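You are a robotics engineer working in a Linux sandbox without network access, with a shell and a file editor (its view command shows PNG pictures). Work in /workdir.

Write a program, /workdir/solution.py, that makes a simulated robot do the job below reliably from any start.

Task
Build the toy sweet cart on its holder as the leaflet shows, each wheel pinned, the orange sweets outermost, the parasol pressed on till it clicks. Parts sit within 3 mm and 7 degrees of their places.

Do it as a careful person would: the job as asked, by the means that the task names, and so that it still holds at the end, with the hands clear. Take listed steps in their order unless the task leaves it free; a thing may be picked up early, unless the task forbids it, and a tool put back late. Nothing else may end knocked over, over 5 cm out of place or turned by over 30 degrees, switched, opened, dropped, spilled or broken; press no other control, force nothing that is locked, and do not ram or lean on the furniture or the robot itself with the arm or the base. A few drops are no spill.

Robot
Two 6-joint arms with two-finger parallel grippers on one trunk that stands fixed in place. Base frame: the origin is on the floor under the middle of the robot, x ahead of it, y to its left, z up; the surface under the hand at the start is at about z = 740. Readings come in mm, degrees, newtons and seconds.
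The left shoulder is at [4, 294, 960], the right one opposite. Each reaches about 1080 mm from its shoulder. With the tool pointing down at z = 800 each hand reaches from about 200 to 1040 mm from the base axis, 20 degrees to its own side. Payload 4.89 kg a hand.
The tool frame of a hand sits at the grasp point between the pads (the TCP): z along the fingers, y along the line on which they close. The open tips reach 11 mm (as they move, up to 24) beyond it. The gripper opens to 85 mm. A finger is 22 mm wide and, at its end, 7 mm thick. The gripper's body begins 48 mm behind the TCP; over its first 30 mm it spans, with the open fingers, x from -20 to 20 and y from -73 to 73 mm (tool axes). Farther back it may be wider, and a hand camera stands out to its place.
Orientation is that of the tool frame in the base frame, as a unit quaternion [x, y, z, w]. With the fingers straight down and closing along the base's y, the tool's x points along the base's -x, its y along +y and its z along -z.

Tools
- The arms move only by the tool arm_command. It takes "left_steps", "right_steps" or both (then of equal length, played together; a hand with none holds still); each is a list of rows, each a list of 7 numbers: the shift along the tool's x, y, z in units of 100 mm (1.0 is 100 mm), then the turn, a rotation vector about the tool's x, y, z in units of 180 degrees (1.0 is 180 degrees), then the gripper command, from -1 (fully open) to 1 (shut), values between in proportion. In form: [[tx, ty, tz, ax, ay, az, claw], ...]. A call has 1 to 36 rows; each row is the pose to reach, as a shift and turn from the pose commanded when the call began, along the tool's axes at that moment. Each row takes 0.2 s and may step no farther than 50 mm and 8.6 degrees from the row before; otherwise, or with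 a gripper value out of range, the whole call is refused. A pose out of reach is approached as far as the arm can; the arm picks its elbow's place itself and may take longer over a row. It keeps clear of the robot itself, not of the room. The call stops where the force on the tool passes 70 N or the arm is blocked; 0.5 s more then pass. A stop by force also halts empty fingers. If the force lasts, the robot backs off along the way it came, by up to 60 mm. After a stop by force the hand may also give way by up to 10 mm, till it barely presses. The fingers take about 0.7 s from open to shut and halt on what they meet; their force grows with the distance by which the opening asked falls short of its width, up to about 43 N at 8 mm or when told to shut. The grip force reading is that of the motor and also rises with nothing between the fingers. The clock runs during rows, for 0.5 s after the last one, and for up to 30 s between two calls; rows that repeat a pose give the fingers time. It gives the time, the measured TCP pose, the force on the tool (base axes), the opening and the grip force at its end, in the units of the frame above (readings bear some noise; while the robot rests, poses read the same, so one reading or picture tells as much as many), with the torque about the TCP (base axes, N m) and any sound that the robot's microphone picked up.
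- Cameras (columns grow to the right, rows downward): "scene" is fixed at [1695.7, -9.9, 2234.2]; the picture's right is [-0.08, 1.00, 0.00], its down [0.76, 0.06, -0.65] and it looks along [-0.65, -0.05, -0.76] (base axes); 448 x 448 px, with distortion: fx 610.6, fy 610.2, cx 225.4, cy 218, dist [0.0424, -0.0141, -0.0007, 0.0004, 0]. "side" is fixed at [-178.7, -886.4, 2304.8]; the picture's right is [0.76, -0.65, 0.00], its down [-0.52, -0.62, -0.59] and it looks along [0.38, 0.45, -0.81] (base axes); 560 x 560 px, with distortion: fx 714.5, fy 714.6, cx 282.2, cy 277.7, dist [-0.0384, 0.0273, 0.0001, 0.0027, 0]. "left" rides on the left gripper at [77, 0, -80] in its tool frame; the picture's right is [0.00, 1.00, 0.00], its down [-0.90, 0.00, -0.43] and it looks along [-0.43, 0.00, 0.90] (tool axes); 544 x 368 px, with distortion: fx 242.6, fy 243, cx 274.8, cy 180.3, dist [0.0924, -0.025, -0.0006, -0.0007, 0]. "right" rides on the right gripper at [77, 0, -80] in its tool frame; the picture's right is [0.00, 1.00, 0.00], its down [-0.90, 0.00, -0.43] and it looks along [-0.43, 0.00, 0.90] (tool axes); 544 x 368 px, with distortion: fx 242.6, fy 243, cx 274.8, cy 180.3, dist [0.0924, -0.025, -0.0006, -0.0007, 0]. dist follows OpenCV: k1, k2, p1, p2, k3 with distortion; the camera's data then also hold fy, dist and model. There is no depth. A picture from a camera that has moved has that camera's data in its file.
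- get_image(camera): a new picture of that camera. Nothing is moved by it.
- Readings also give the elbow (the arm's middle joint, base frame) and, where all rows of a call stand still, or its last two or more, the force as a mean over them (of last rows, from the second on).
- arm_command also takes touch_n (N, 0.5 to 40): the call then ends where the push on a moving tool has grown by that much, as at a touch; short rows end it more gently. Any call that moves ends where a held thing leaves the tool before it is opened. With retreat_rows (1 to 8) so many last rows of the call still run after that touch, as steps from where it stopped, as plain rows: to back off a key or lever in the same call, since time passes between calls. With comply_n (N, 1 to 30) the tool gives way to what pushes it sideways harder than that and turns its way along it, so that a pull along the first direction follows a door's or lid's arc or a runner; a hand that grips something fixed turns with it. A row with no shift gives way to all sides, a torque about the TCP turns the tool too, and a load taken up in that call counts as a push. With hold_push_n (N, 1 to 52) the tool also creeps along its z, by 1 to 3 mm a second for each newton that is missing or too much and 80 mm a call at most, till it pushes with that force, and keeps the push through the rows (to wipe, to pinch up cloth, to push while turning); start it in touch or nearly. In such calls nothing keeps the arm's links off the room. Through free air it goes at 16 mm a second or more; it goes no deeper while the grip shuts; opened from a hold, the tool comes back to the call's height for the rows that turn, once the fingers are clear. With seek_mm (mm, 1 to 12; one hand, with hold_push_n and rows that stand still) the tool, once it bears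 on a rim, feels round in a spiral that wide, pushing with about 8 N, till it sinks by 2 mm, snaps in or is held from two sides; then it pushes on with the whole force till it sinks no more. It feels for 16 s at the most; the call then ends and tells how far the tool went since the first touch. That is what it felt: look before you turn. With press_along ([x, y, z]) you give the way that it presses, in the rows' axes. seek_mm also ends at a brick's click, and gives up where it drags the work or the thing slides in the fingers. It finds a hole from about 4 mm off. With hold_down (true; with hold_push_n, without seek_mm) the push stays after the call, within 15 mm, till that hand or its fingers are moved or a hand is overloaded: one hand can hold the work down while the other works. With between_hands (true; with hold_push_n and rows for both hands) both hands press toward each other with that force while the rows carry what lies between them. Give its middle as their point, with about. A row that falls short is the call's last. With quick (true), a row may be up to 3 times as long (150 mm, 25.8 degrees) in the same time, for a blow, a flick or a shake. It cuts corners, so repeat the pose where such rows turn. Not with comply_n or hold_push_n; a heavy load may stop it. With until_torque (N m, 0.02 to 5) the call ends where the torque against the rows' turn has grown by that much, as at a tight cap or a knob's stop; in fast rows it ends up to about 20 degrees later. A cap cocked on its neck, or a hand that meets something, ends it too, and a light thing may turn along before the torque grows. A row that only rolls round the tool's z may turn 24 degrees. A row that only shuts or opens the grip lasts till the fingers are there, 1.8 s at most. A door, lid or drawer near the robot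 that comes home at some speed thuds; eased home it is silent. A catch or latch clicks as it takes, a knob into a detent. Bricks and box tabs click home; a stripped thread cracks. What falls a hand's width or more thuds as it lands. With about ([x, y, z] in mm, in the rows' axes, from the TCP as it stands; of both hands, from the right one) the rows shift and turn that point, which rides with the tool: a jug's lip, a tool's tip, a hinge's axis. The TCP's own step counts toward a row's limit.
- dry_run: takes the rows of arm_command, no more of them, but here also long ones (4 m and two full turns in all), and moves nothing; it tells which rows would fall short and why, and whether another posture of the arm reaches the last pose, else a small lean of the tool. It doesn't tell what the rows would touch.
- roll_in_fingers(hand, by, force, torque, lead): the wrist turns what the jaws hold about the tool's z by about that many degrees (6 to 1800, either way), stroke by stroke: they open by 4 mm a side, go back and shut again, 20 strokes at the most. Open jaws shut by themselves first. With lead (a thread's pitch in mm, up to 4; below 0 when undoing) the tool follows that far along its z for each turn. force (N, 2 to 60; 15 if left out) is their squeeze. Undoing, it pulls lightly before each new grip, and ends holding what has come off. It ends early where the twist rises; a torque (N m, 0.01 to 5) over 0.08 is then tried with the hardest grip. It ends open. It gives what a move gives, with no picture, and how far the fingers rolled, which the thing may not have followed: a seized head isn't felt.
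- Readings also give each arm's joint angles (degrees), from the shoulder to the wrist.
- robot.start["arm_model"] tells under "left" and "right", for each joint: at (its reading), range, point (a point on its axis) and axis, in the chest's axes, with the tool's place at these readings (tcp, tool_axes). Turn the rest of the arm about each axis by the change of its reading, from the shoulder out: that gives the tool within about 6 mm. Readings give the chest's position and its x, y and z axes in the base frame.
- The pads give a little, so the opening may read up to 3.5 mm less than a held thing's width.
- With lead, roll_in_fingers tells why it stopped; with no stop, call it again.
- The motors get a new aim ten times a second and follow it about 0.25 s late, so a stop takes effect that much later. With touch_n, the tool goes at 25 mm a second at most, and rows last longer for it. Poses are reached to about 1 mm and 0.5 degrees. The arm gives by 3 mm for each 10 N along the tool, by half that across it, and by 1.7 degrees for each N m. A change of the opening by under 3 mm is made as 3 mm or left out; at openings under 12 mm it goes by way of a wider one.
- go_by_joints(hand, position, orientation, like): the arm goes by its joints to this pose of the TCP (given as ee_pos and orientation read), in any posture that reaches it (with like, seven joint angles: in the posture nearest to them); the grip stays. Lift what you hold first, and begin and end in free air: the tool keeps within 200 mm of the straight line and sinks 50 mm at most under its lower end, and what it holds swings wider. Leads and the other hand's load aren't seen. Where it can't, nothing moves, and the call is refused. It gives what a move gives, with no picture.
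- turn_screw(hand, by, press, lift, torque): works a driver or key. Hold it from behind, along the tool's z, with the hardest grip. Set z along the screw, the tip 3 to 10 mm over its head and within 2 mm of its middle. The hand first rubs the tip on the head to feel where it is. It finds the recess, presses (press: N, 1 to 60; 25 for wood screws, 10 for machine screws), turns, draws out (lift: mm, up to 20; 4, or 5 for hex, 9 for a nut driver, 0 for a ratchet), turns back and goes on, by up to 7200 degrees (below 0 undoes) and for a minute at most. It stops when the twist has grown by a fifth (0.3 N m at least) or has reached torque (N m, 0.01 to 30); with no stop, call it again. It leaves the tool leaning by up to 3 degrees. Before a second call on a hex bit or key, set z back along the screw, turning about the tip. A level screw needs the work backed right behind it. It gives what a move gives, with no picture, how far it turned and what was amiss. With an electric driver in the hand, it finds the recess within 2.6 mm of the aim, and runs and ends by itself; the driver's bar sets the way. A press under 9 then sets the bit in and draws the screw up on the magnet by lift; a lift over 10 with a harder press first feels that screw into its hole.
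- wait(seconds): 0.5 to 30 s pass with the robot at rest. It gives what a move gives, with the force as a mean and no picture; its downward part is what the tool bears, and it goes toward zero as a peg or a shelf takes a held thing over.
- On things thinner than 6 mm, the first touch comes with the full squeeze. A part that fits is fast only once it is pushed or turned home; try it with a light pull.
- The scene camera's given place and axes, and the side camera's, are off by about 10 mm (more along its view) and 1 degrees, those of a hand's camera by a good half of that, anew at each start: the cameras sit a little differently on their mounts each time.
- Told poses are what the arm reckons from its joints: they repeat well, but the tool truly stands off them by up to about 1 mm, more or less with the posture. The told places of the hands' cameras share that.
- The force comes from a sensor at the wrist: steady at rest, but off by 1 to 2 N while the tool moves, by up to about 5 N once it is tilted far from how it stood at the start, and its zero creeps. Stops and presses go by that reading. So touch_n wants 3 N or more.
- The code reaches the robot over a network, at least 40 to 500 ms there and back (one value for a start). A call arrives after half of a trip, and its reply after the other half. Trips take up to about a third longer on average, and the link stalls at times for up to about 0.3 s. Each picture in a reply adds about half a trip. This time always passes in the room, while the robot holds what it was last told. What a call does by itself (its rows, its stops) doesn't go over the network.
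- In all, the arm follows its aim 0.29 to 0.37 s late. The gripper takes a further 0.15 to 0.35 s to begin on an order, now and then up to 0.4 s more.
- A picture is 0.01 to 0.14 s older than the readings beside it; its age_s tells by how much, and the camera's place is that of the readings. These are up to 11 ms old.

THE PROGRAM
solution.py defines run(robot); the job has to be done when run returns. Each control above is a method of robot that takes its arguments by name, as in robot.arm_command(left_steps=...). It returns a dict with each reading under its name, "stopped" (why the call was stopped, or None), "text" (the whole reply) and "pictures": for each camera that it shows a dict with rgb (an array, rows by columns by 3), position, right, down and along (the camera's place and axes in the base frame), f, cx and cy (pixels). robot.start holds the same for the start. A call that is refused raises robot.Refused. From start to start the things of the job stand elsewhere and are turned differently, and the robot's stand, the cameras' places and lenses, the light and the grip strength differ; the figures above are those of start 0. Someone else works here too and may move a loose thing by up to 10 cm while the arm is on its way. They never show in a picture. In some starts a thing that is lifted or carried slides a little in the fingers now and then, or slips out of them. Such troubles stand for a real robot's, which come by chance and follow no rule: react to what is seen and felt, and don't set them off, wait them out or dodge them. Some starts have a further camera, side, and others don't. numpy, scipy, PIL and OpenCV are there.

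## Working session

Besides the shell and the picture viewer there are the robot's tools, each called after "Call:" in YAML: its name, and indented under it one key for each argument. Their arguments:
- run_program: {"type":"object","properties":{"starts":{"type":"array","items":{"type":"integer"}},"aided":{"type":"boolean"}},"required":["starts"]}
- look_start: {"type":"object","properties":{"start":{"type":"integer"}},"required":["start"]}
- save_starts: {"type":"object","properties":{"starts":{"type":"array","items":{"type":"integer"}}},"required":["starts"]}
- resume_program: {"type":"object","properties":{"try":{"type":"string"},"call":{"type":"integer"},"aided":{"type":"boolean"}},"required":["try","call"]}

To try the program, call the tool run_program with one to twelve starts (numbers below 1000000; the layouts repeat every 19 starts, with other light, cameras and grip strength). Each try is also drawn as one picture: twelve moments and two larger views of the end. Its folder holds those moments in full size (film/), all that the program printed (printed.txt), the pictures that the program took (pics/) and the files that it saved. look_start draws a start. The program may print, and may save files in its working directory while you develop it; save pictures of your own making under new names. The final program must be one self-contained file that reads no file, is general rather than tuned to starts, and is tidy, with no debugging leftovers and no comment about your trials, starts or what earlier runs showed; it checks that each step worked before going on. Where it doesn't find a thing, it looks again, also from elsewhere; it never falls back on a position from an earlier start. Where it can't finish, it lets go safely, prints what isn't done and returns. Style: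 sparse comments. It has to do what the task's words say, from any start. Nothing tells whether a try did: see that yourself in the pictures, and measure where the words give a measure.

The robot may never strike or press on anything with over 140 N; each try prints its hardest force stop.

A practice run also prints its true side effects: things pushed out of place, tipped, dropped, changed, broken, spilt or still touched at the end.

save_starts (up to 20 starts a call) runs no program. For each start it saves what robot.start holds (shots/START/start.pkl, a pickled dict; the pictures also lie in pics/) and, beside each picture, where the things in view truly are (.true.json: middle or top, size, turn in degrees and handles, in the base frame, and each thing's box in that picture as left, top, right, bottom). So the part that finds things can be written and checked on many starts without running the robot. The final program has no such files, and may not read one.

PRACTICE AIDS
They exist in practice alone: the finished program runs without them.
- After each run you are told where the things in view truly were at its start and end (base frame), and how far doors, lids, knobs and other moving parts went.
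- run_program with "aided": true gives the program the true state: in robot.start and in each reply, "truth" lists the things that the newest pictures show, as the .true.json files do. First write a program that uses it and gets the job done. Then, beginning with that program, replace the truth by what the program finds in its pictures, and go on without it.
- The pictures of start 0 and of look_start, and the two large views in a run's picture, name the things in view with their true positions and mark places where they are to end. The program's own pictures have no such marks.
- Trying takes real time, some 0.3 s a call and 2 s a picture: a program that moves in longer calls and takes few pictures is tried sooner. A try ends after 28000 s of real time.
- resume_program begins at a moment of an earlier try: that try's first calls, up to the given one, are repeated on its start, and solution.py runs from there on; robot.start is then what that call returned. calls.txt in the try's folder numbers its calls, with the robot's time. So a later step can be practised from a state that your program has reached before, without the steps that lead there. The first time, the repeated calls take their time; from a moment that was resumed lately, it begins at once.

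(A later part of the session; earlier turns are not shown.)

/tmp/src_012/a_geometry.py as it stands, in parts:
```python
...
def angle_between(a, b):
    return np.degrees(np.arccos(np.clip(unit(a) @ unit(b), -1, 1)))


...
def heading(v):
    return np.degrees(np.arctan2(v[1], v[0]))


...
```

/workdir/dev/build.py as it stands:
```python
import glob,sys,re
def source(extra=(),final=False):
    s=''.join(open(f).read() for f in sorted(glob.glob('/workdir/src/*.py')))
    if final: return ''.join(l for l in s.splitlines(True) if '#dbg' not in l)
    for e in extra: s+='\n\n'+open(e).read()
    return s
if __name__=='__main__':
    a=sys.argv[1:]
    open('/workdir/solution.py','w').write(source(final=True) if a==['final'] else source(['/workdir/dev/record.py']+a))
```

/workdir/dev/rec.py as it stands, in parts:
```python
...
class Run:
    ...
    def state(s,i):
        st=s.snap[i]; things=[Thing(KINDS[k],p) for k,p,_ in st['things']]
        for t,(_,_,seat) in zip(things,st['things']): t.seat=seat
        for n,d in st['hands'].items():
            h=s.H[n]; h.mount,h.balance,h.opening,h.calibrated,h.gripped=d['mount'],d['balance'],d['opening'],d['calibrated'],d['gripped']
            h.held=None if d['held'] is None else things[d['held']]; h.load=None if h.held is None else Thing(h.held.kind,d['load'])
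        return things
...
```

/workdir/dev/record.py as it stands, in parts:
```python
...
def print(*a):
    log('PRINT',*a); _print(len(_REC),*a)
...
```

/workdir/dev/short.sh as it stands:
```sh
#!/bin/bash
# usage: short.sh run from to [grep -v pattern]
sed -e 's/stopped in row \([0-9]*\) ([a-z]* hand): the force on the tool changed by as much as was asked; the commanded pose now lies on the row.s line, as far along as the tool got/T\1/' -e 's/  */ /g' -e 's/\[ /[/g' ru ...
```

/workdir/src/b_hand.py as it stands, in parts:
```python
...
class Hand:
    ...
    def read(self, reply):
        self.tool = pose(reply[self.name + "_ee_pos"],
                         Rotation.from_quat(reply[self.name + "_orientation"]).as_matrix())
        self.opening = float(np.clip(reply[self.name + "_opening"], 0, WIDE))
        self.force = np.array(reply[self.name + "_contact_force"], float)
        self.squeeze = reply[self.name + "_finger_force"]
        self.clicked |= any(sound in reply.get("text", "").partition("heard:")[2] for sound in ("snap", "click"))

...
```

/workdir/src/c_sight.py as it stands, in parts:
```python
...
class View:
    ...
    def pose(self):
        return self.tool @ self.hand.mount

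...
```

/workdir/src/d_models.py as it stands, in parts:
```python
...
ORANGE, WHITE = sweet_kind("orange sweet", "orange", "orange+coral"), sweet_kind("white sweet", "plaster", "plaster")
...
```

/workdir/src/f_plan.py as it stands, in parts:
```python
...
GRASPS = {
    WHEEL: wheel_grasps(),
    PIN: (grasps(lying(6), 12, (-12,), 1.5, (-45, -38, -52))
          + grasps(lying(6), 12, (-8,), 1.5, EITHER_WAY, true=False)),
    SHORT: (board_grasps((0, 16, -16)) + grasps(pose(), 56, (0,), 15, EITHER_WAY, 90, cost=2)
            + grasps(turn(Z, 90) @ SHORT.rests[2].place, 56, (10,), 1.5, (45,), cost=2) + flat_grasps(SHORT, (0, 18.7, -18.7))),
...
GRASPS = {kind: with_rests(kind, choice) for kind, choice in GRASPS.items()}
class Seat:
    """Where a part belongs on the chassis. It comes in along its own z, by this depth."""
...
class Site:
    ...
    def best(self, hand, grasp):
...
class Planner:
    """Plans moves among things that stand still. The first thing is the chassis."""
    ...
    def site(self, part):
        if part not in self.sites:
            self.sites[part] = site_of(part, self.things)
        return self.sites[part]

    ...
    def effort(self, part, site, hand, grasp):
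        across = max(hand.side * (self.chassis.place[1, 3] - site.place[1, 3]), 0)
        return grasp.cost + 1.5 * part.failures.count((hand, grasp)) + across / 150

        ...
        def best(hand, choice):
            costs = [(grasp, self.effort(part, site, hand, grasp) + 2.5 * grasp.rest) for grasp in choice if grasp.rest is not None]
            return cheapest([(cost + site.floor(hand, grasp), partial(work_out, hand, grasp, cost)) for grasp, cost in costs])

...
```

Call:
run_program:
  starts: [52,56,57,58,59,60,61,62]
  aided: true

```text
start 52: the program ran to its end; ended at 1502 s after 735 calls; force stops 0; side effects: none; picture: runs/016_start52/film.png
truly, at the start (base frame, mm): cart wheel middle [857.0, 268.0, 768.0], turned -72.0 degrees; brass linchpin middle [489.0, 81.0, 746.0], turned -170.0 degrees; cart wheel middle [454.0, 432.0, 768.0], turned 177.0 degrees; brass linchpin middle [468.0, 129.0, 746.0], turned -8.0 degrees; cart wheel middle [462.0, -367.0, 768.0], turned -71.0 degrees; cart wheel middle [652.0, -177.0, 768.0], turned -167.0 degrees; brass linchpin middle [556.0, -187.0, 746.0], turned -51.0 degrees; long cart board middle [701.0, 269.0, 756.0], turned 95.0 degrees; long cart board middle [641.0, 144.0, 756.0], turned 3.0 degrees; short cart board middle [698.0, 435.0, 756.0], turned -111.0 degrees; short cart board middle [537.0, 343.0, 756.0], turned 80.0 degrees; orange plaster sweet middle [410.0, 71.0, 761.0], turned -83.0 degrees; white plaster sweet middle [568.0, -136.0, 761.0], turned 93.0 degrees; white plaster sweet middle [621.0, -73.0, 761.0], turned 136.0 degrees; orange plaster sweet middle [420.0, -25.0, 761.0], turned 27.0 degrees; parasol pole middle [606.0, -389.0, 809.0], turned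 -120.0 degrees
truly, at the end (base frame, mm): cart wheel middle [633.0, 95.0, 794.0], turned 90.0 degrees; brass linchpin middle [517.0, 115.0, 803.0], turned 45.0 degrees; cart wheel middle [517.0, 97.0, 794.0], turned -91.0 degrees; brass linchpin middle [633.0, 114.0, 803.0], turned -10.0 degrees; cart wheel middle [516.0, -36.0, 794.0], turned -90.0 degrees; brass linchpin middle [516.0, -56.0, 803.0], turned 79.0 degrees; cart wheel middle [632.0, -38.0, 794.0], turned -90.0 degrees; brass linchpin middle [633.0, -56.0, 803.0], turned 170.0 degrees; long cart board middle [574.0, -7.0, 828.0], turned 0.0 degrees; long cart board middle [575.0, 66.0, 828.0], turned 0.0 degrees; short cart board middle [667.0, 28.0, 828.0], turned 90.0 degrees; short cart board middle [483.0, 30.0, 828.0], turned -91.0 degrees; orange plaster sweet middle [511.0, 29.0, 833.0], turned -100.0 degrees; white plaster sweet middle [546.0, 29.0, 833.0], turned 171.0 degrees; white plaster sweet middle [605.0, 29.0, 833.0], turned 164.0 degrees; orange plaster sweet middle [639.0, 28.0, 833.0], turned -135.0 degrees
107 HOOK drop long board 76
107 The long board: it slipped out.
220 HOOK drop wheel 39
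220 The wheel: it slipped out.
473 HOOK drop orange sweet 40
473 The orange sweet: it slipped out.
551 HOOK drop white sweet 46
551 The white sweet: it slipped out.
real 1876 cpu 160

start 56: the program ran to its end; ended at 1244 s after 602 calls; force stops 0; side effects: none; picture: runs/016_start56/film.png
truly, at the start (base frame, mm): cart wheel middle [442.0, 156.0, 768.0], turned -176.0 degrees; brass linchpin middle [725.0, 21.0, 746.0], turned -112.0 degrees; cart wheel middle [598.0, 137.0, 768.0], turned -69.0 degrees; brass linchpin middle [434.0, -71.0, 746.0], turned -171.0 degrees; cart wheel middle [501.0, -383.0, 768.0], turned -93.0 degrees; brass linchpin middle [622.0, -217.0, 746.0], turned 43.0 degrees; cart wheel middle [598.0, -312.0, 768.0], turned -23.0 degrees; brass linchpin middle [675.0, 62.0, 746.0], turned -11.0 degrees; long cart board middle [704.0, 282.0, 765.0], turned -83.0 degrees; long cart board middle [811.0, 225.0, 756.0], turned -108.0 degrees; short cart board middle [531.0, 369.0, 756.0], turned -62.0 degrees; short cart board middle [517.0, 112.0, 756.0], turned -177.0 degrees; orange plaster sweet middle [559.0, -109.0, 761.0], turned -126.0 degrees; white plaster sweet middle [484.0, -56.0, 761.0], turned 22.0 degrees; white plaster sweet middle [716.0, -168.0, 761.0], turned 131.0 degrees; orange plaster sweet middle [482.0, 43.0, 761.0], turned -9.0 degrees
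truly, at the end (base frame, mm): cart wheel middle [682.0, 46.0, 794.0], turned -90.0 degrees; brass linchpin middle [567.0, 65.0, 803.0], turned -27.0 degrees; cart wheel middle [566.0, 46.0, 794.0], turned 90.0 degrees; brass linchpin middle [566.0, -106.0, 803.0], turned -179.0 degrees; cart wheel middle [682.0, -86.0, 794.0], turned 90.0 degrees; brass linchpin middle [682.0, -106.0, 803.0], turned -178.0 degrees; cart wheel middle [567.0, -87.0, 794.0], turned 90.0 degrees; brass linchpin middle [682.0, 65.0, 803.0], turned -170.0 degrees; long cart board middle [624.0, 17.0, 828.0], turned 180.0 degrees; long cart board middle [624.0, -57.0, 828.0], turned 0.0 degrees; short cart board middle [716.0, -19.0, 828.0], turned 90.0 degrees; short cart board middle [532.0, -20.0, 828.0], turned 90.0 degrees; orange plaster sweet middle [688.0, -20.0, 833.0], turned -96.0 degrees; white plaster sweet middle [594.0, -20.0, 833.0], turned 142.0 degrees; white plaster sweet middle [654.0, -20.0, 833.0], turned 132.0 degrees; orange plaster sweet middle [560.0, -20.0, 833.0], turned -8.0 degrees
99 The pin: it isn't in the fingers.
234 The pin: it isn't in the fingers.
455 HOOK drop white sweet 50
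455 The white sweet: it slipped out.
548 HOOK drop pole 43
548 The pole: it slipped out.
real 1532 cpu 98

start 57: the program ran to its end; ended at 1339 s after 640 calls; force stops 0; side effects: none; picture: runs/016_start57/film.png
truly, at the start (base frame, mm): cart wheel middle [452.0, 360.0, 768.0], turned 121.0 degrees; brass linchpin middle [767.0, 228.0, 746.0], turned 65.0 degrees; cart wheel middle [368.0, 234.0, 768.0], turned 7.0 degrees; brass linchpin middle [518.0, 24.0, 746.0], turned 143.0 degrees; cart wheel middle [718.0, -514.0, 768.0], turned 9.0 degrees; brass linchpin middle [476.0, -131.0, 746.0], turned -30.0 degrees; cart wheel middle [415.0, -452.0, 768.0], turned 146.0 degrees; brass linchpin middle [729.0, -166.0, 746.0], turned 59.0 degrees; long cart board middle [752.0, 97.0, 756.0], turned -106.0 degrees; long cart board middle [538.0, 137.0, 756.0], turned -77.0 degrees; short cart board middle [583.0, 33.0, 756.0], turned 171.0 degrees; short cart board middle [658.0, -94.0, 756.0], turned 170.0 degrees; orange plaster sweet middle [548.0, -200.0, 761.0], turned -9.0 degrees; white plaster sweet middle [484.0, -46.0, 761.0], turned -168.0 degrees; white plaster sweet middle [650.0, 54.0, 761.0], turned 141.0 degrees; orange plaster sweet middle [603.0, -354.0, 761.0], turned 5.0 degrees
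truly, at the end (base frame, mm): cart wheel middle [517.0, -4.0, 794.0], turned -90.0 degrees; brass linchpin middle [634.0, 15.0, 803.0], turned 13.0 degrees; cart wheel middle [633.0, -4.0, 794.0], turned -90.0 degrees; brass linchpin middle [518.0, -156.0, 803.0], turned 179.0 degrees; cart wheel middle [634.0, -137.0, 794.0], turned 90.0 degrees; brass linchpin middle [516.0, 14.0, 803.0], turned 8.0 degrees; cart wheel middle [518.0, -138.0, 794.0], turned -90.0 degrees; brass linchpin middle [634.0, -156.0, 803.0], turned -171.0 degrees; long cart board middle [575.0, -34.0, 828.0], turned 0.0 degrees; long cart board middle [576.0, -107.0, 828.0], turned -180.0 degrees; short cart board middle [668.0, -70.0, 828.0], turned 90.0 degrees; short cart board middle [484.0, -71.0, 828.0], turned -90.0 degrees; orange plaster sweet middle [512.0, -71.0, 833.0], turned -114.0 degrees; white plaster sweet middle [545.0, -71.0, 833.0], turned -166.0 degrees; white plaster sweet middle [605.0, -70.0, 833.0], turned 94.0 degrees; orange plaster sweet middle [640.0, -70.0, 833.0], turned -143.0 degrees
84 HOOK drop short board 109
84 The short board: it slipped out.
177 HOOK drop wheel 68
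177 The wheel: it slipped out.
389 HOOK drop orange sweet 46
389 The orange sweet: it slipped out.
408 HOOK drop white sweet 48
408 The white sweet: it slipped out.
546 HOOK drop long board 108
546 The long board: it slipped out.
real 1701 cpu 120

start 58: the program ran to its end; ended at 1370 s after 715 calls; force stops 0; side effects: none; picture: runs/016_start58/film.png
truly, at the start (base frame, mm): cart wheel middle [608.0, 503.0, 768.0], turned 98.0 degrees; brass linchpin middle [680.0, 30.0, 746.0], turned -162.0 degrees; cart wheel middle [394.0, 298.0, 768.0], turned -166.0 degrees; brass linchpin middle [492.0, 56.0, 746.0], turned 153.0 degrees; cart wheel middle [382.0, -67.0, 768.0], turned -170.0 degrees; brass linchpin middle [553.0, -26.0, 746.0], turned -178.0 degrees; cart wheel middle [735.0, -254.0, 768.0], turned -164.0 degrees; brass linchpin middle [441.0, 49.0, 746.0], turned 34.0 degrees; long cart board middle [418.0, 145.0, 756.0], turned 123.0 degrees; long cart board middle [743.0, 286.0, 756.0], turned -88.0 degrees; short cart board middle [772.0, 407.0, 756.0], turned 119.0 degrees; short cart board middle [550.0, 234.0, 756.0], turned 34.0 degrees; orange plaster sweet middle [622.0, 180.0, 761.0], turned -16.0 degrees; white plaster sweet middle [499.0, -57.0, 761.0], turned -174.0 degrees; white plaster sweet middle [586.0, -88.0, 761.0], turned -102.0 degrees; orange plaster sweet middle [719.0, -79.0, 761.0], turned -15.0 degrees
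truly, at the end (base frame, mm): cart wheel middle [632.0, 146.0, 794.0], turned -90.0 degrees; brass linchpin middle [517.0, 166.0, 803.0], turned -128.0 degrees; cart wheel middle [517.0, 146.0, 794.0], turned -91.0 degrees; brass linchpin middle [633.0, -5.0, 803.0], turned -170.0 degrees; cart wheel middle [517.0, 13.0, 794.0], turned 90.0 degrees; brass linchpin middle [516.0, -5.0, 803.0], turned -171.0 degrees; cart wheel middle [633.0, 13.0, 794.0], turned -90.0 degrees; brass linchpin middle [632.0, 165.0, 803.0], turned -12.0 degrees; long cart board middle [575.0, 42.0, 828.0], turned 0.0 degrees; long cart board middle [575.0, 117.0, 828.0], turned 0.0 degrees; short cart board middle [667.0, 80.0, 828.0], turned 90.0 degrees; short cart board middle [483.0, 81.0, 828.0], turned -90.0 degrees; orange plaster sweet middle [510.0, 80.0, 833.0], turned -77.0 degrees; white plaster sweet middle [605.0, 81.0, 833.0], turned -28.0 degrees; white plaster sweet middle [545.0, 81.0, 833.0], turned 93.0 degrees; orange plaster sweet middle [639.0, 81.0, 833.0], turned -153.0 degrees
66 HOOK drop orange sweet 41
66 The orange sweet: it slipped out.
125 HOOK drop wheel 71
125 The wheel: it slipped out.
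344 HOOK drop pin 109
344 The pin: it slipped out.
479 HOOK drop white sweet 55
479 The white sweet: it slipped out.
517 HOOK drop long board 109
517 The long board: it slipped out.
661 HOOK drop pole 38
661 The pole: it slipped out.
real 1634 cpu 99

start 59: the program ran to its end; ended at 1124 s after 628 calls; force stops 0; side effects: none; picture: runs/016_start59/film.png
truly, at the start (base frame, mm): cart wheel middle [461.0, 112.0, 768.0], turned -154.0 degrees; brass linchpin middle [521.0, 104.0, 746.0], turned 2.0 degrees; cart wheel middle [436.0, 368.0, 768.0], turned -13.0 degrees; brass linchpin middle [431.0, 281.0, 746.0], turned 136.0 degrees; cart wheel middle [452.0, -34.0, 768.0], turned 52.0 degrees; brass linchpin middle [519.0, -46.0, 746.0], turned -108.0 degrees; cart wheel middle [605.0, -256.0, 768.0], turned -45.0 degrees; brass linchpin middle [789.0, -160.0, 746.0], turned 23.0 degrees; long cart board middle [719.0, 319.0, 765.0], turned -89.0 degrees; long cart board middle [513.0, 517.0, 756.0], turned 125.0 degrees; short cart board middle [837.0, 246.0, 756.0], turned 109.0 degrees; short cart board middle [823.0, 306.0, 756.0], turned 6.0 degrees; orange plaster sweet middle [812.0, -3.0, 761.0], turned -61.0 degrees; white plaster sweet middle [743.0, 132.0, 761.0], turned -118.0 degrees; white plaster sweet middle [637.0, -59.0, 761.0], turned -59.0 degrees; orange plaster sweet middle [441.0, -148.0, 761.0], turned -36.0 degrees
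truly, at the end (base frame, mm): cart wheel middle [566.0, 147.0, 794.0], turned -91.0 degrees; brass linchpin middle [682.0, 165.0, 803.0], turned -28.0 degrees; cart wheel middle [682.0, 147.0, 794.0], turned 90.0 degrees; brass linchpin middle [566.0, 166.0, 803.0], turned -9.0 degrees; cart wheel middle [682.0, 14.0, 794.0], turned -90.0 degrees; brass linchpin middle [567.0, -5.0, 803.0], turned -178.0 degrees; cart wheel middle [566.0, 13.0, 794.0], turned -90.0 degrees; brass linchpin middle [682.0, -6.0, 803.0], turned 171.0 degrees; long cart board middle [719.0, 319.0, 765.0], turned -89.0 degrees; long cart board middle [513.0, 517.0, 756.0], turned 125.0 degrees; short cart board middle [716.0, 80.0, 828.0], turned -90.0 degrees; short cart board middle [532.0, 81.0, 828.0], turned -90.0 degrees; orange plaster sweet middle [561.0, 80.0, 833.0], turned -48.0 degrees; white plaster sweet middle [654.0, 81.0, 833.0], turned 41.0 degrees; white plaster sweet middle [630.0, -135.0, 753.0], turned -37.0 degrees; orange plaster sweet middle [688.0, 80.0, 833.0], turned -161.0 degrees
87 HOOK drop wheel 87
87 The wheel: it slipped out.
277 HOOK drop short board 38
277 The short board: it slipped out.
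346 HOOK drop orange sweet 37
346 The orange sweet: it slipped out.
385 HOOK drop white sweet 41
385 The white sweet: it slipped out.
626 Stopped: no way to fit a white sweet
628 Not done: the white sweet at [-30.   0.] on the cart.
628 Not done: the long board at [  0. -37.] on the cart.
628 Not done: the long board at [ 0. 37.] on the cart.
628 Not done: the pole at [0. 0.] on the cart.
628 Not done: the parasol at [0. 0.] on the cart.
real 1359 cpu 75

start 60: the program ran to its end; ended at 1573 s after 751 calls; force stops 0; side effects: none; picture: runs/016_start60/film.png
truly, at the start (base frame, mm): cart wheel middle [528.0, 251.0, 768.0], turned 35.0 degrees; brass linchpin middle [586.0, 237.0, 746.0], turned -109.0 degrees; cart wheel middle [664.0, 222.0, 768.0], turned 161.0 degrees; brass linchpin middle [649.0, 470.0, 746.0], turned -144.0 degrees; cart wheel middle [565.0, -20.0, 768.0], turned 13.0 degrees; brass linchpin middle [754.0, 170.0, 746.0], turned 80.0 degrees; cart wheel middle [572.0, 174.0, 768.0], turned -176.0 degrees; brass linchpin middle [763.0, -94.0, 746.0], turned -121.0 degrees; long cart board middle [816.0, 149.0, 756.0], turned -98.0 degrees; long cart board middle [900.0, 333.0, 756.0], turned 97.0 degrees; short cart board middle [536.0, 320.0, 756.0], turned 38.0 degrees; short cart board middle [753.0, 479.0, 756.0], turned 71.0 degrees; orange plaster sweet middle [728.0, -305.0, 761.0], turned -127.0 degrees; white plaster sweet middle [614.0, -350.0, 761.0], turned 124.0 degrees; white plaster sweet middle [549.0, 52.0, 761.0], turned 92.0 degrees; orange plaster sweet middle [920.0, 90.0, 761.0], turned 121.0 degrees
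truly, at the end (base frame, mm): cart wheel middle [782.0, 147.0, 794.0], turned 90.0 degrees; brass linchpin middle [666.0, -6.0, 803.0], turned -171.0 degrees; cart wheel middle [782.0, 14.0, 794.0], turned -90.0 degrees; brass linchpin middle [666.0, 165.0, 803.0], turned 39.0 degrees; brass linchpin middle [782.0, 165.0, 803.0], turned -95.0 degrees; cart wheel middle [666.0, 147.0, 794.0], turned 90.0 degrees; brass linchpin middle [782.0, -5.0, 803.0], turned 178.0 degrees; long cart board middle [724.0, 43.0, 828.0], turned 180.0 degrees; long cart board middle [724.0, 117.0, 828.0], turned 0.0 degrees; short cart board middle [632.0, 80.0, 828.0], turned -90.0 degrees; short cart board middle [816.0, 79.0, 828.0], turned -90.0 degrees; orange plaster sweet middle [788.0, 80.0, 833.0], turned -99.0 degrees; white plaster sweet middle [695.0, 80.0, 833.0], turned 76.0 degrees; white plaster sweet middle [755.0, 80.0, 833.0], turned 32.0 degrees; orange plaster sweet middle [660.0, 80.0, 833.0], turned -122.0 degrees; parasol pole middle [724.0, 80.0, 872.0], turned 82.0 degrees
79 The pin: it slipped out.
137 HOOK drop wheel 32
137 The wheel: it slipped out.
194 The pin: it slipped out.
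356 HOOK drop short board 110
356 The short board: it slipped out.
400 HOOK drop orange sweet 42
400 The orange sweet: it slipped out.
419 HOOK drop white sweet 42
419 The white sweet: it slipped out.
507 HOOK drop long board 62
507 The long board: it slipped out.
651 HOOK drop pole 46
651 The pole: it slipped out.
716 The parasol: it slipped out.
real 1851 cpu 89

start 61: the program ran to its end; ended at 1094 s after 616 calls; force stops 0; side effects: none; picture: runs/016_start61/film.png
truly, at the start (base frame, mm): cart wheel middle [551.0, 171.0, 751.0], turned 102.0 degrees; brass linchpin middle [568.0, 288.0, 746.0], turned -179.0 degrees; cart wheel middle [474.0, -9.0, 768.0], turned 48.0 degrees; brass linchpin middle [574.0, -154.0, 746.0], turned -102.0 degrees; cart wheel middle [433.0, -307.0, 768.0], turned -169.0 degrees; brass linchpin middle [586.0, -408.0, 746.0], turned 8.0 degrees; cart wheel middle [645.0, -253.0, 768.0], turned 52.0 degrees; brass linchpin middle [476.0, -205.0, 746.0], turned 95.0 degrees; long cart board middle [628.0, 37.0, 756.0], turned -49.0 degrees; long cart board middle [677.0, 370.0, 756.0], turned 31.0 degrees; short cart board middle [854.0, 177.0, 756.0], turned -27.0 degrees; short cart board middle [809.0, 40.0, 756.0], turned 177.0 degrees; orange plaster sweet middle [766.0, -244.0, 761.0], turned 24.0 degrees; white plaster sweet middle [699.0, -322.0, 761.0], turned 144.0 degrees; white plaster sweet middle [805.0, -62.0, 761.0], turned 24.0 degrees; orange plaster sweet middle [495.0, -101.0, 761.0], turned 89.0 degrees
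truly, at the end (base frame, mm): cart wheel middle [683.0, -4.0, 794.0], turned 90.0 degrees; brass linchpin middle [567.0, 14.0, 803.0], turned 5.0 degrees; cart wheel middle [566.0, -4.0, 794.0], turned -90.0 degrees; brass linchpin middle [682.0, 14.0, 803.0], turned -25.0 degrees; cart wheel middle [566.0, -137.0, 794.0], turned 90.0 degrees; brass linchpin middle [566.0, -156.0, 803.0], turned 171.0 degrees; cart wheel middle [682.0, -137.0, 794.0], turned -90.0 degrees; brass linchpin middle [682.0, -156.0, 803.0], turned -179.0 degrees; long cart board middle [445.0, 390.0, 756.0], turned 179.0 degrees; long cart board middle [677.0, 370.0, 756.0], turned 31.0 degrees; short cart board middle [716.0, -71.0, 828.0], turned -90.0 degrees; short cart board middle [532.0, -71.0, 828.0], turned 90.0 degrees; orange plaster sweet middle [689.0, -71.0, 833.0], turned -6.0 degrees; white plaster sweet middle [594.0, -71.0, 833.0], turned 56.0 degrees; white plaster sweet middle [655.0, -71.0, 833.0], turned 21.0 degrees; orange plaster sweet middle [462.0, -158.0, 753.0], turned 140.0 degrees
83 HOOK drop wheel 51
83 The wheel: it slipped out.
280 HOOK drop short board 71
280 The short board: it slipped out.
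360 The orange sweet: it isn't in the fingers.
381 HOOK drop orange sweet 38
381 The orange sweet: it slipped out.
401 HOOK drop white sweet 49
401 The white sweet: it slipped out.
614 Stopped: no way to fit a orange sweet
616 Not done: the orange sweet at [-64.   0.] on the cart.
616 Not done: the long board at [  0. -37.] on the cart.
616 Not done: the long board at [ 0. 37.] on the cart.
616 Not done: the pole at [0. 0.] on the cart.
616 Not done: the parasol at [0. 0.] on the cart.
real 1357 cpu 99

start 62: the program ran to its end; ended at 1201 s after 651 calls; force stops 0; side effects: none; picture: runs/016_start62/film.png
truly, at the start (base frame, mm): cart wheel middle [499.0, 72.0, 768.0], turned -17.0 degrees; brass linchpin middle [772.0, -94.0, 746.0], turned 75.0 degrees; cart wheel middle [378.0, -121.0, 768.0], turned 30.0 degrees; brass linchpin middle [428.0, 355.0, 746.0], turned -170.0 degrees; cart wheel middle [570.0, -239.0, 768.0], turned -15.0 degrees; brass linchpin middle [502.0, -199.0, 746.0], turned 148.0 degrees; cart wheel middle [396.0, -430.0, 768.0], turned 39.0 degrees; brass linchpin middle [613.0, -287.0, 746.0], turned 173.0 degrees; long cart board middle [629.0, 25.0, 756.0], turned 22.0 degrees; long cart board middle [537.0, 214.0, 756.0], turned -75.0 degrees; short cart board middle [402.0, -4.0, 756.0], turned -162.0 degrees; short cart board middle [717.0, -142.0, 756.0], turned -147.0 degrees; orange plaster sweet middle [466.0, -100.0, 761.0], turned 16.0 degrees; white plaster sweet middle [589.0, -171.0, 761.0], turned -113.0 degrees; white plaster sweet middle [739.0, -213.0, 761.0], turned 78.0 degrees; orange plaster sweet middle [700.0, -76.0, 761.0], turned 159.0 degrees
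truly, at the end (base frame, mm): cart wheel middle [633.0, -5.0, 794.0], turned -90.0 degrees; brass linchpin middle [633.0, 14.0, 803.0], turned 11.0 degrees; cart wheel middle [517.0, -4.0, 794.0], turned 89.0 degrees; brass linchpin middle [517.0, 15.0, 803.0], turned 8.0 degrees; cart wheel middle [516.0, -137.0, 794.0], turned 90.0 degrees; brass linchpin middle [632.0, -156.0, 803.0], turned 170.0 degrees; cart wheel middle [632.0, -137.0, 794.0], turned -90.0 degrees; brass linchpin middle [516.0, -156.0, 803.0], turned 65.0 degrees; long cart board middle [574.0, -34.0, 828.0], turned 0.0 degrees; long cart board middle [574.0, -108.0, 828.0], turned 0.0 degrees; short cart board middle [482.0, -71.0, 828.0], turned 90.0 degrees; short cart board middle [667.0, -71.0, 828.0], turned 90.0 degrees; orange plaster sweet middle [638.0, -71.0, 833.0], turned -48.0 degrees; white plaster sweet middle [544.0, -71.0, 833.0], turned -7.0 degrees; white plaster sweet middle [605.0, -71.0, 833.0], turned 73.0 degrees; orange plaster sweet middle [511.0, -71.0, 833.0], turned -140.0 degrees
146 HOOK drop wheel 49
146 The wheel: it slipped out.
197 The pin: the robot is in its own way.
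233 The pin: it isn't in the fingers.
271 HOOK drop pin 50
271 The pin: it slipped out.
445 HOOK drop white sweet 52
445 The white sweet: it slipped out.
483 HOOK drop orange sweet 51
483 The orange sweet: it slipped out.
real 1431 cpu 67
```

```bash
cd /workdir && python3 dev/build.py && dev/short.sh 016_start59 380 630 "chassis|load|seated" | cut -c1-150 | head -50; echo; dev/short.sh 016_start61 350 630 "chassis|load|seated" | cut -c1-150 | head -60
```

```text
381 grip 28.8 18.6 [-0.39 -0.07 0.28 -0.04 0.19 0.04] [-0.8 0.4 0.8]
385 PRINT HOOK drop white sweet 41
385 PRINT The white sweet: it slipped out.
393 found white sweet [605.24 -108.1 752.55] 1.2563425766277636 104.96596699888994
393 MOVE white sweet left seat [118. 53. 21.] [30. -0. 72.] 40 40
399 take [-0.57 -0.18 0.25 -0.01 -0.01 0. ] 0.91 54
401 grip 29.7 17.3 [-0.4 0.19 -0.13 -0.14 0.11 0.14] [0.8 0.1 0.1]
408 line [-0.41 -1.04 1.06 -0.04 0.05 0. ]
410 poke [0. -0. -0.] -0.45 [-0.2 -0.1 1.1] [-0.52 -0.13 0.15 -0.01 -0.21 -0.12]
413 MOVE orange sweet right aside [-177. -224. 13.] [-180. -80. 0.] 40 65
419 take [-0.35 -0.26 0.17 0.01 -0.02 -0.28] 0.81 81
421 grip 29.7 17.6 [-0.52 -0.41 0.18 -0. 0.05 -0.17] [-2.9 -0.2 2.1]
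430 down [-0.32 -0.28 -0.01 0.07 0.05 -0. ] 0.84 73
430 MOVE orange sweet left seat [-180. -80. 22.] [64. -0. 72.] 20 20
437 take [0.32 1.27 0.07 -0. -0.01 -0. ] 0.76 54
439 grip 30.0 17.5 [0.21 0.23 0.18 0.04 -0.03 0. ] [0.9 -0.1 0.3]
445 line [0.71 1.29 0.39 -2.14 -0. 0. ]
447 line [0.49 0.13 -0.42 -0.22 0.18 0. ]
449 poke [0. 0. 0.] 0.07 [-0.1 -0.4 0.8] [-0.03 0.14 -0.08 0.12 0.17 0.05]
452 MOVE white sweet right aside [-19. -188. 13.] [20. -180. 19.] 0 0
458 take [-0.34 -0.46 0.33 -0. 0.01 0.37] 0.92 72
460 grip 29.7 18.0 [0.22 0.33 0.14 -0.11 -0.01 0.23] [-1.1 -0.2 1.2]
469 down [-0.2 -0.28 -0.19 0.02 -0.01 -1.09] 0.93 72
469 MOVE white sweet right aside [5. -195. 13.] [20. -200. 19.] 0 0
476 take [0.62 0.62 -0.23 -0.02 0.02 -0.46] 0.92 71
478 grip 29.1 17.5 [-0.18 -0.07 0.33 -0. -0.01 -0.13] [-0.6 0. 1.1]
487 down [-0.01 0.31 -0.31 -0.03 0.02 0.03] 0.92 71
487 MOVE white sweet right aside [5. -214. 13.] [20. -200. 19.] 0 0
494 take [-0.22 -0.5 -0.04 0.01 0. 0.52] 0.93 72
496 grip 29.1 17.6 [0.23 0.08 0.27 0.02 -0.33 -0.01] [-1.2 0.1 1.1]
505 down [0.02 -0.54 -0.11 0.01 -0. 0.32] 0.93 72
513 found white sweet [630.46 -134.61 752.34] 1.2980102576765862 104.97330917672456
513 MOVE white sweet right aside [6. -214. 13.] [20. -200. 19.] 0 0
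519 take [-0.13 -0.36 0.24 0.01 0. 0.16] 0.93 72
521 grip 29.1 17.7 [-0.46 -0.41 0.23 0.04 -0.08 -0.09] [-0.9 0.5 1. ]
530 down [0.28 0.44 -0.28 0.03 -0.02 0.25] 0.92 72
530 MOVE white sweet right aside [6. -214. 13.] [20. -200. 19.] 0 0
537 take [0.49 0.73 -0.04 -0.03 0.03 -0.49] 0.92 71
539 grip 29.1 17.3 [0.3 -0.28 0.04 0.09 -0.22 0.02] [-0.6 0.3 1.5]
548 down [0.47 0.17 -0.38 -0.03 0.02 -0.44] 0.93 71
548 MOVE white sweet right aside [6. -214. 13.] [20. -200. 19.] 0 0
555 take [-0.38 -0.45 0.01 0.02 -0. 0.59] 0.92 72
557 grip 29.1 18.0 [0.35 -0.23 -0.02 -0.18 -0.18 0.23] [-0.5 0.1 0.6]
566 down [-0.58 -0.59 -0.09 0.01 -0. -0.09] 0.93 72
574 found white sweet [629.88 -134.47 752.37] 1.3058503092071714 105.0212181051031
574 MOVE white sweet right aside [5. -214. 13.] [20. -200. 19.] 0 0
579 take [-0.12 -0.04 0.08 -0.04 0.03 -0.5 ] 0.93 69
581 grip 29.1 17.2 [-0.04 -0.11 -0.44 -0.15 0.04 0.07] [-0.4 -0.1 1.1]
590 down [0.22 0.59 -0.22 -0.03 0.03 0.21] 0.93 71
590 MOVE white sweet right aside [6. -214. 13.] [20. -200. 19.] 0 0

351 MOVE orange sweet left seat [-130. -31. 21.] [-64. 0. 72.] 20 20
358 take [-0.1 -0.25 -0.03 -0. -0. 0. ] 0.75 54
360 grip 25.9 0.1 [0.53 -0.07 -0.48 -0.16 0.03 -0.03] [-1. 0.7 -0.7]
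360 PRINT The orange sweet: it isn't in the fingers.
369 found orange sweet [446.65 -171.3 762. ] 1.2279834194722905 0.04399882688438702
369 MOVE orange sweet right seat [-179. -101. 22.] [-64. 0. 72.] 20 20
375 take [0.01 -0.04 -0.08 0. 0.01 -0. ] 0.75 54
377 grip 29.7 17.2 [0.21 0.27 0.17 0.15 0.25 -0.16] [0.5 0.3 0.7]
381 PRINT HOOK drop orange sweet 38
381 PRINT The orange sweet: it slipped out.
389 found orange sweet [473.47 -103.17 752.94] 1.078828906076759 106.83848875751285
389 MOVE white sweet right seat [180. 8. 21.] [30. -0. 72.] 0 0
395 take [0.33 -0.16 0.46 -0. -0.07 -0. ] 0.89 61
397 grip 29.7 17.7 [0.11 0.24 0.17 -0.11 -0.32 0.06] [-0.3 0.1 0.2]
401 PRINT HOOK drop white sweet 49
401 PRINT The white sweet: it slipped out.
409 found white sweet [819.49 -67.03 762.06] 1.2952358375582407 0.03807034470764365
409 MOVE white sweet right seat [194. 3. 22.] [30. -0. 72.] 0 0
414 take [-0.81 -0.15 0.27 -0. 0.03 -0. ] 0.92 60
416 grip 28.7 16.0 [0.59 0.58 -0.06 -0.11 0.02 -0.09] [-0.2 0.3 0.4]
422 line [0.16 -0.66 0.34 -0.44 0.25 0. ]
424 poke [0. 0. 0.] 1.12 [-0.4 -0.2 0.6] [0.17 -0.36 -1.12 -0.18 -0.11 -0.07]
427 MOVE white sweet right seat [74. -253. 21.] [-30. 0. 72.] 20 20
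432 take [-0.13 0.63 -0.2 -0. 0.01 -0. ] 0.87 54
434 grip 30.1 17.4 [0.63 0.01 0.47 -0.1 -0.16 0.01] [-0.6 0.3 0.3]
440 line [-0.64 0.08 0.41 -0.39 -0.02 -0. ]
442 poke [0. 0. 0.] -0.21 [-0.3 -0.5 0.1] [-0.28 0.39 0.12 0.28 -0.02 0.03]
445 MOVE orange sweet left aside [-152. -33. 13.] [-180. -80. 18.] 16 18
451 take [-0.25 0.25 0.76 0.07 -0.04 -0.4 ] 0.78 85
453 grip 29.7 17.7 [-0.1 0.54 0.2 0.05 0.11 0.23] [0.6 -0.5 -1.4]
462 down [3.07 -2.61 0.6 -0.01 0. 4.18] 0.77 85
462 MOVE orange sweet right aside [-162. -68. 14.] [-180. -100. 18.] 2 2
469 take [-0.46 -0.25 0.34 -0.16 0.17 -0.21] 0.8 91
471 grip 29.7 17.7 [-0.02 -0.99 0.73 -0.06 -0.17 0.11] [-0.7 -0.3 0.8]
480 down [5.74 -4.91 0.4 -0.21 0.16 8.75] 0.83 90
480 MOVE orange sweet right aside [-160. -90. 13.] [-180. -100. 18.] 2 2
486 take [0.15 0.3 0.39 -0.2 0.14 0.16] 0.82 91
488 grip 29.7 17.6 [0.02 -0.29 0.26 0.07 0.36 0.2 ] [0.1 0.1 0.6]
497 down [2.68 -2.44 0.43 -0.17 0.13 4.03] 0.82 89
505 found orange sweet [462.56 -157.61 753.17] 1.113768460187119 105.08545883331662
505 MOVE orange sweet right aside [-163. -88. 13.] [-180. -100. 18.] 2 2
511 take [-0.39 -0.28 0.55 -0.14 0.13 1.01] 0.84 91
513 grip 29.7 18.0 [-0.13 0.1 0.44 0.14 0.33 -0.01] [-0.4 -0.1 0.5]
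522 down [-3.77 4.57 0.46 -0.16 0.21 -7.72] 0.82 89
522 MOVE orange sweet right aside [-169. -81. 13.] [-180. -100. 18.] 2 2
528 take [-0.15 0.12 0.41 -0.11 0.15 -0.51] 0.79 91
530 grip 29.7 17.8 [-0.03 0.68 -0.12 -0.33 -0.2 -0.16] [-0.5 0.1 0.8]
539 down [2.97 -2.52 0.56 -0.21 0.16 4.64] 0.84 89
539 MOVE orange sweet right aside [-163. -88. 13.] [-180. -100. 18.] 2 2
545 take [0.01 0.03 0.43 -0.13 0.1 0.32] 0.84 90
547 grip 29.7 17.4 [0.09 -0.14 -0.04 0.09 -0.19 -0.25] [-0.2 -0.6 0. ]
556 down [5.14 -4.4 0.52 -0.2 0.16 7.82] 0.82 88
564 found orange sweet [464.92 -159.54 753.11] 1.089862597469621 105.12526257215157
564 MOVE orange sweet right aside [-160. -90. 13.] [-180. -100. 18.] 2 2
569 take [-0.09 -0.23 0.56 -0.19 0.15 0.07] 0.82 91
571 grip 29.7 17.6 [-0.56 -0.35 -0.24 -0.06 0.16 0.08] [-0.8 0.4 -0.4]
580 down [-2.15 2.6 0.53 -0.14 0.16 -4.48] 0.84 88
580 MOVE orange sweet right aside [-168. -83. 13.] [-180. -100. 18.] 2 2
586 take [0.12 -0.27 0.33 -0.1 0.13 0.31] 0.81 91
588 grip 29.7 17.8 [0.04 -0.06 -0.61 0.13 -0.26 -0.22] [-0.4 -0.7 0.6]
```

```bash
cd /workdir && export OMP_NUM_THREADS=1 OPENBLAS_NUM_THREADS=1 && cat dev/t_tumble.py; cat > dev/t_sw2.py <<'E'
exec(open('/workdir/dev/rec.py').read())
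for run,i,kind in (('016_start59',513,WHITE),('016_start61',505,ORANGE),('016_start61',442+3,ORANGE)):
    r=Run(run); th=r.state(min(k for k in r.snap if k>i)); H=list(r.H.values())
    for t in th:
        if t.seat is not None: t.seat=Seat(t.kind,pose(),1); t.seat.part=t
    part=[t for t in th if t.kind is kind and t.seat is None][0]
    P=Planner(H,th); s=P.site(part); print(run,part.centre,heading(part.place[:3,2]))
    for h in H:
        print(h.name,[(round(angle_between(-g.tool[:3,2],Z)),g.rest,round(P.effort(part,s,h,g)+s.best(h,g)[0],1)) for g in GRASPS[kind] if s.best(h,g)])
E
python3 dev/t_sw2.py | sed 's/np.float[0-9]*//g'
```

```text
src=open('/workdir/dev/t_plan.py').read().split("if __name__")[0]; exec(src)
def tumble(W,rng):
    for t in W:
        if t.kind in (LONG,SHORT,ORANGE,WHITE,WHEEL,POLE) and rng.uniform()<.6:
            for k in range(30):
                rest=t.kind.rests[-1]
                n=Thing(t.kind,shift(*(t.centre[:2]+rng.normal(0,20+k*2,2)),TABLE)@turn(Z,rng.uniform(0,360))@rest.place)
                if Room(without(W,t)).gap_round(n.shape,n.place)>3 and on_table(W[0],n.centre[:2],30): t.place=n.place; break
    return W
for s in list(eval(sys.argv[1]))[int(sys.argv[2])::2] if len(sys.argv)>2 else eval(sys.argv[1]):
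    r=Fake(start_of(s)); hands=[Hand(r,k) for k in('left','right')]; t0=time.time()
    print(s,' '.join(rehearse(hands,tumble(world_of(s%19),np.random.default_rng(s)))),round(time.time()-t0),flush=True)
016_start59 [ 630.46 -134.61  752.34] -135.04372348452918
left [(65, 1, (2.2)), (105, 1, (2.5)), (105, 1, (2.5)), (130, 1, (2.9)), (130, 1, (3.4)), (80, 1, (3.4)), (80, 1, (2.9)), (150, 1, (3.3)), (150, 1, (4.0)), (60, 1, (3.3)), (70, 1, (3.7)), (70, 1, (3.1)), (103, 1, (2.6)), (103, 1, (2.5)), (123, 1, (2.8)), (123, 1, (3.1)), (138, 1, (3.1)), (138, 1, (3.6))]
right [(105, 1, (1.2)), (105, 1, (1.2)), (130, 1, (1.6)), (130, 1, (2.2)), (80, 1, (2.0)), (80, 1, (1.6)), (150, 1, (1.9)), (150, 1, (4.1)), (103, 1, (1.2)), (103, 1, (1.2)), (123, 1, (1.5)), (123, 1, (1.8)), (138, 1, (1.7)), (138, 1, (3.0))]
016_start61 [ 462.56 -157.61  753.17] 48.18126765913153
left [(105, 1, (1.7)), (130, 1, (2.1)), (130, 1, (2.6)), (103, 1, (1.8)), (123, 1, (2.0)), (123, 1, (2.3)), (138, 1, (2.4)), (138, 1, (3.0))]
right [(105, 1, (1.4)), (130, 1, (3.3)), (130, 1, (3.7)), (150, 1, (4.5)), (150, 1, (5.2)), (103, 1, (1.3)), (123, 1, (2.8)), (123, 1, (3.1)), (138, 1, (3.8)), (138, 1, (4.4))]
016_start61 [ 473.47 -103.17  752.94] 69.60689498225258
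left [(130, 1, (1.8)), (130, 1, (2.2)), (150, 1, (2.1)), (150, 1, (2.8)), (165, 1, (2.5)), (123, 1, (1.8)), (123, 1, (2.1)), (138, 1, (1.9)), (138, 1, (2.4))]
right [(130, 1, (2.4)), (130, 1, (2.8)), (150, 1, (3.4)), (150, 1, (4.1)), (165, 1, (3.8)), (123, 1, (2.1)), (123, 1, (2.4)), (138, 1, (2.9)), (138, 1, (3.4))]
```

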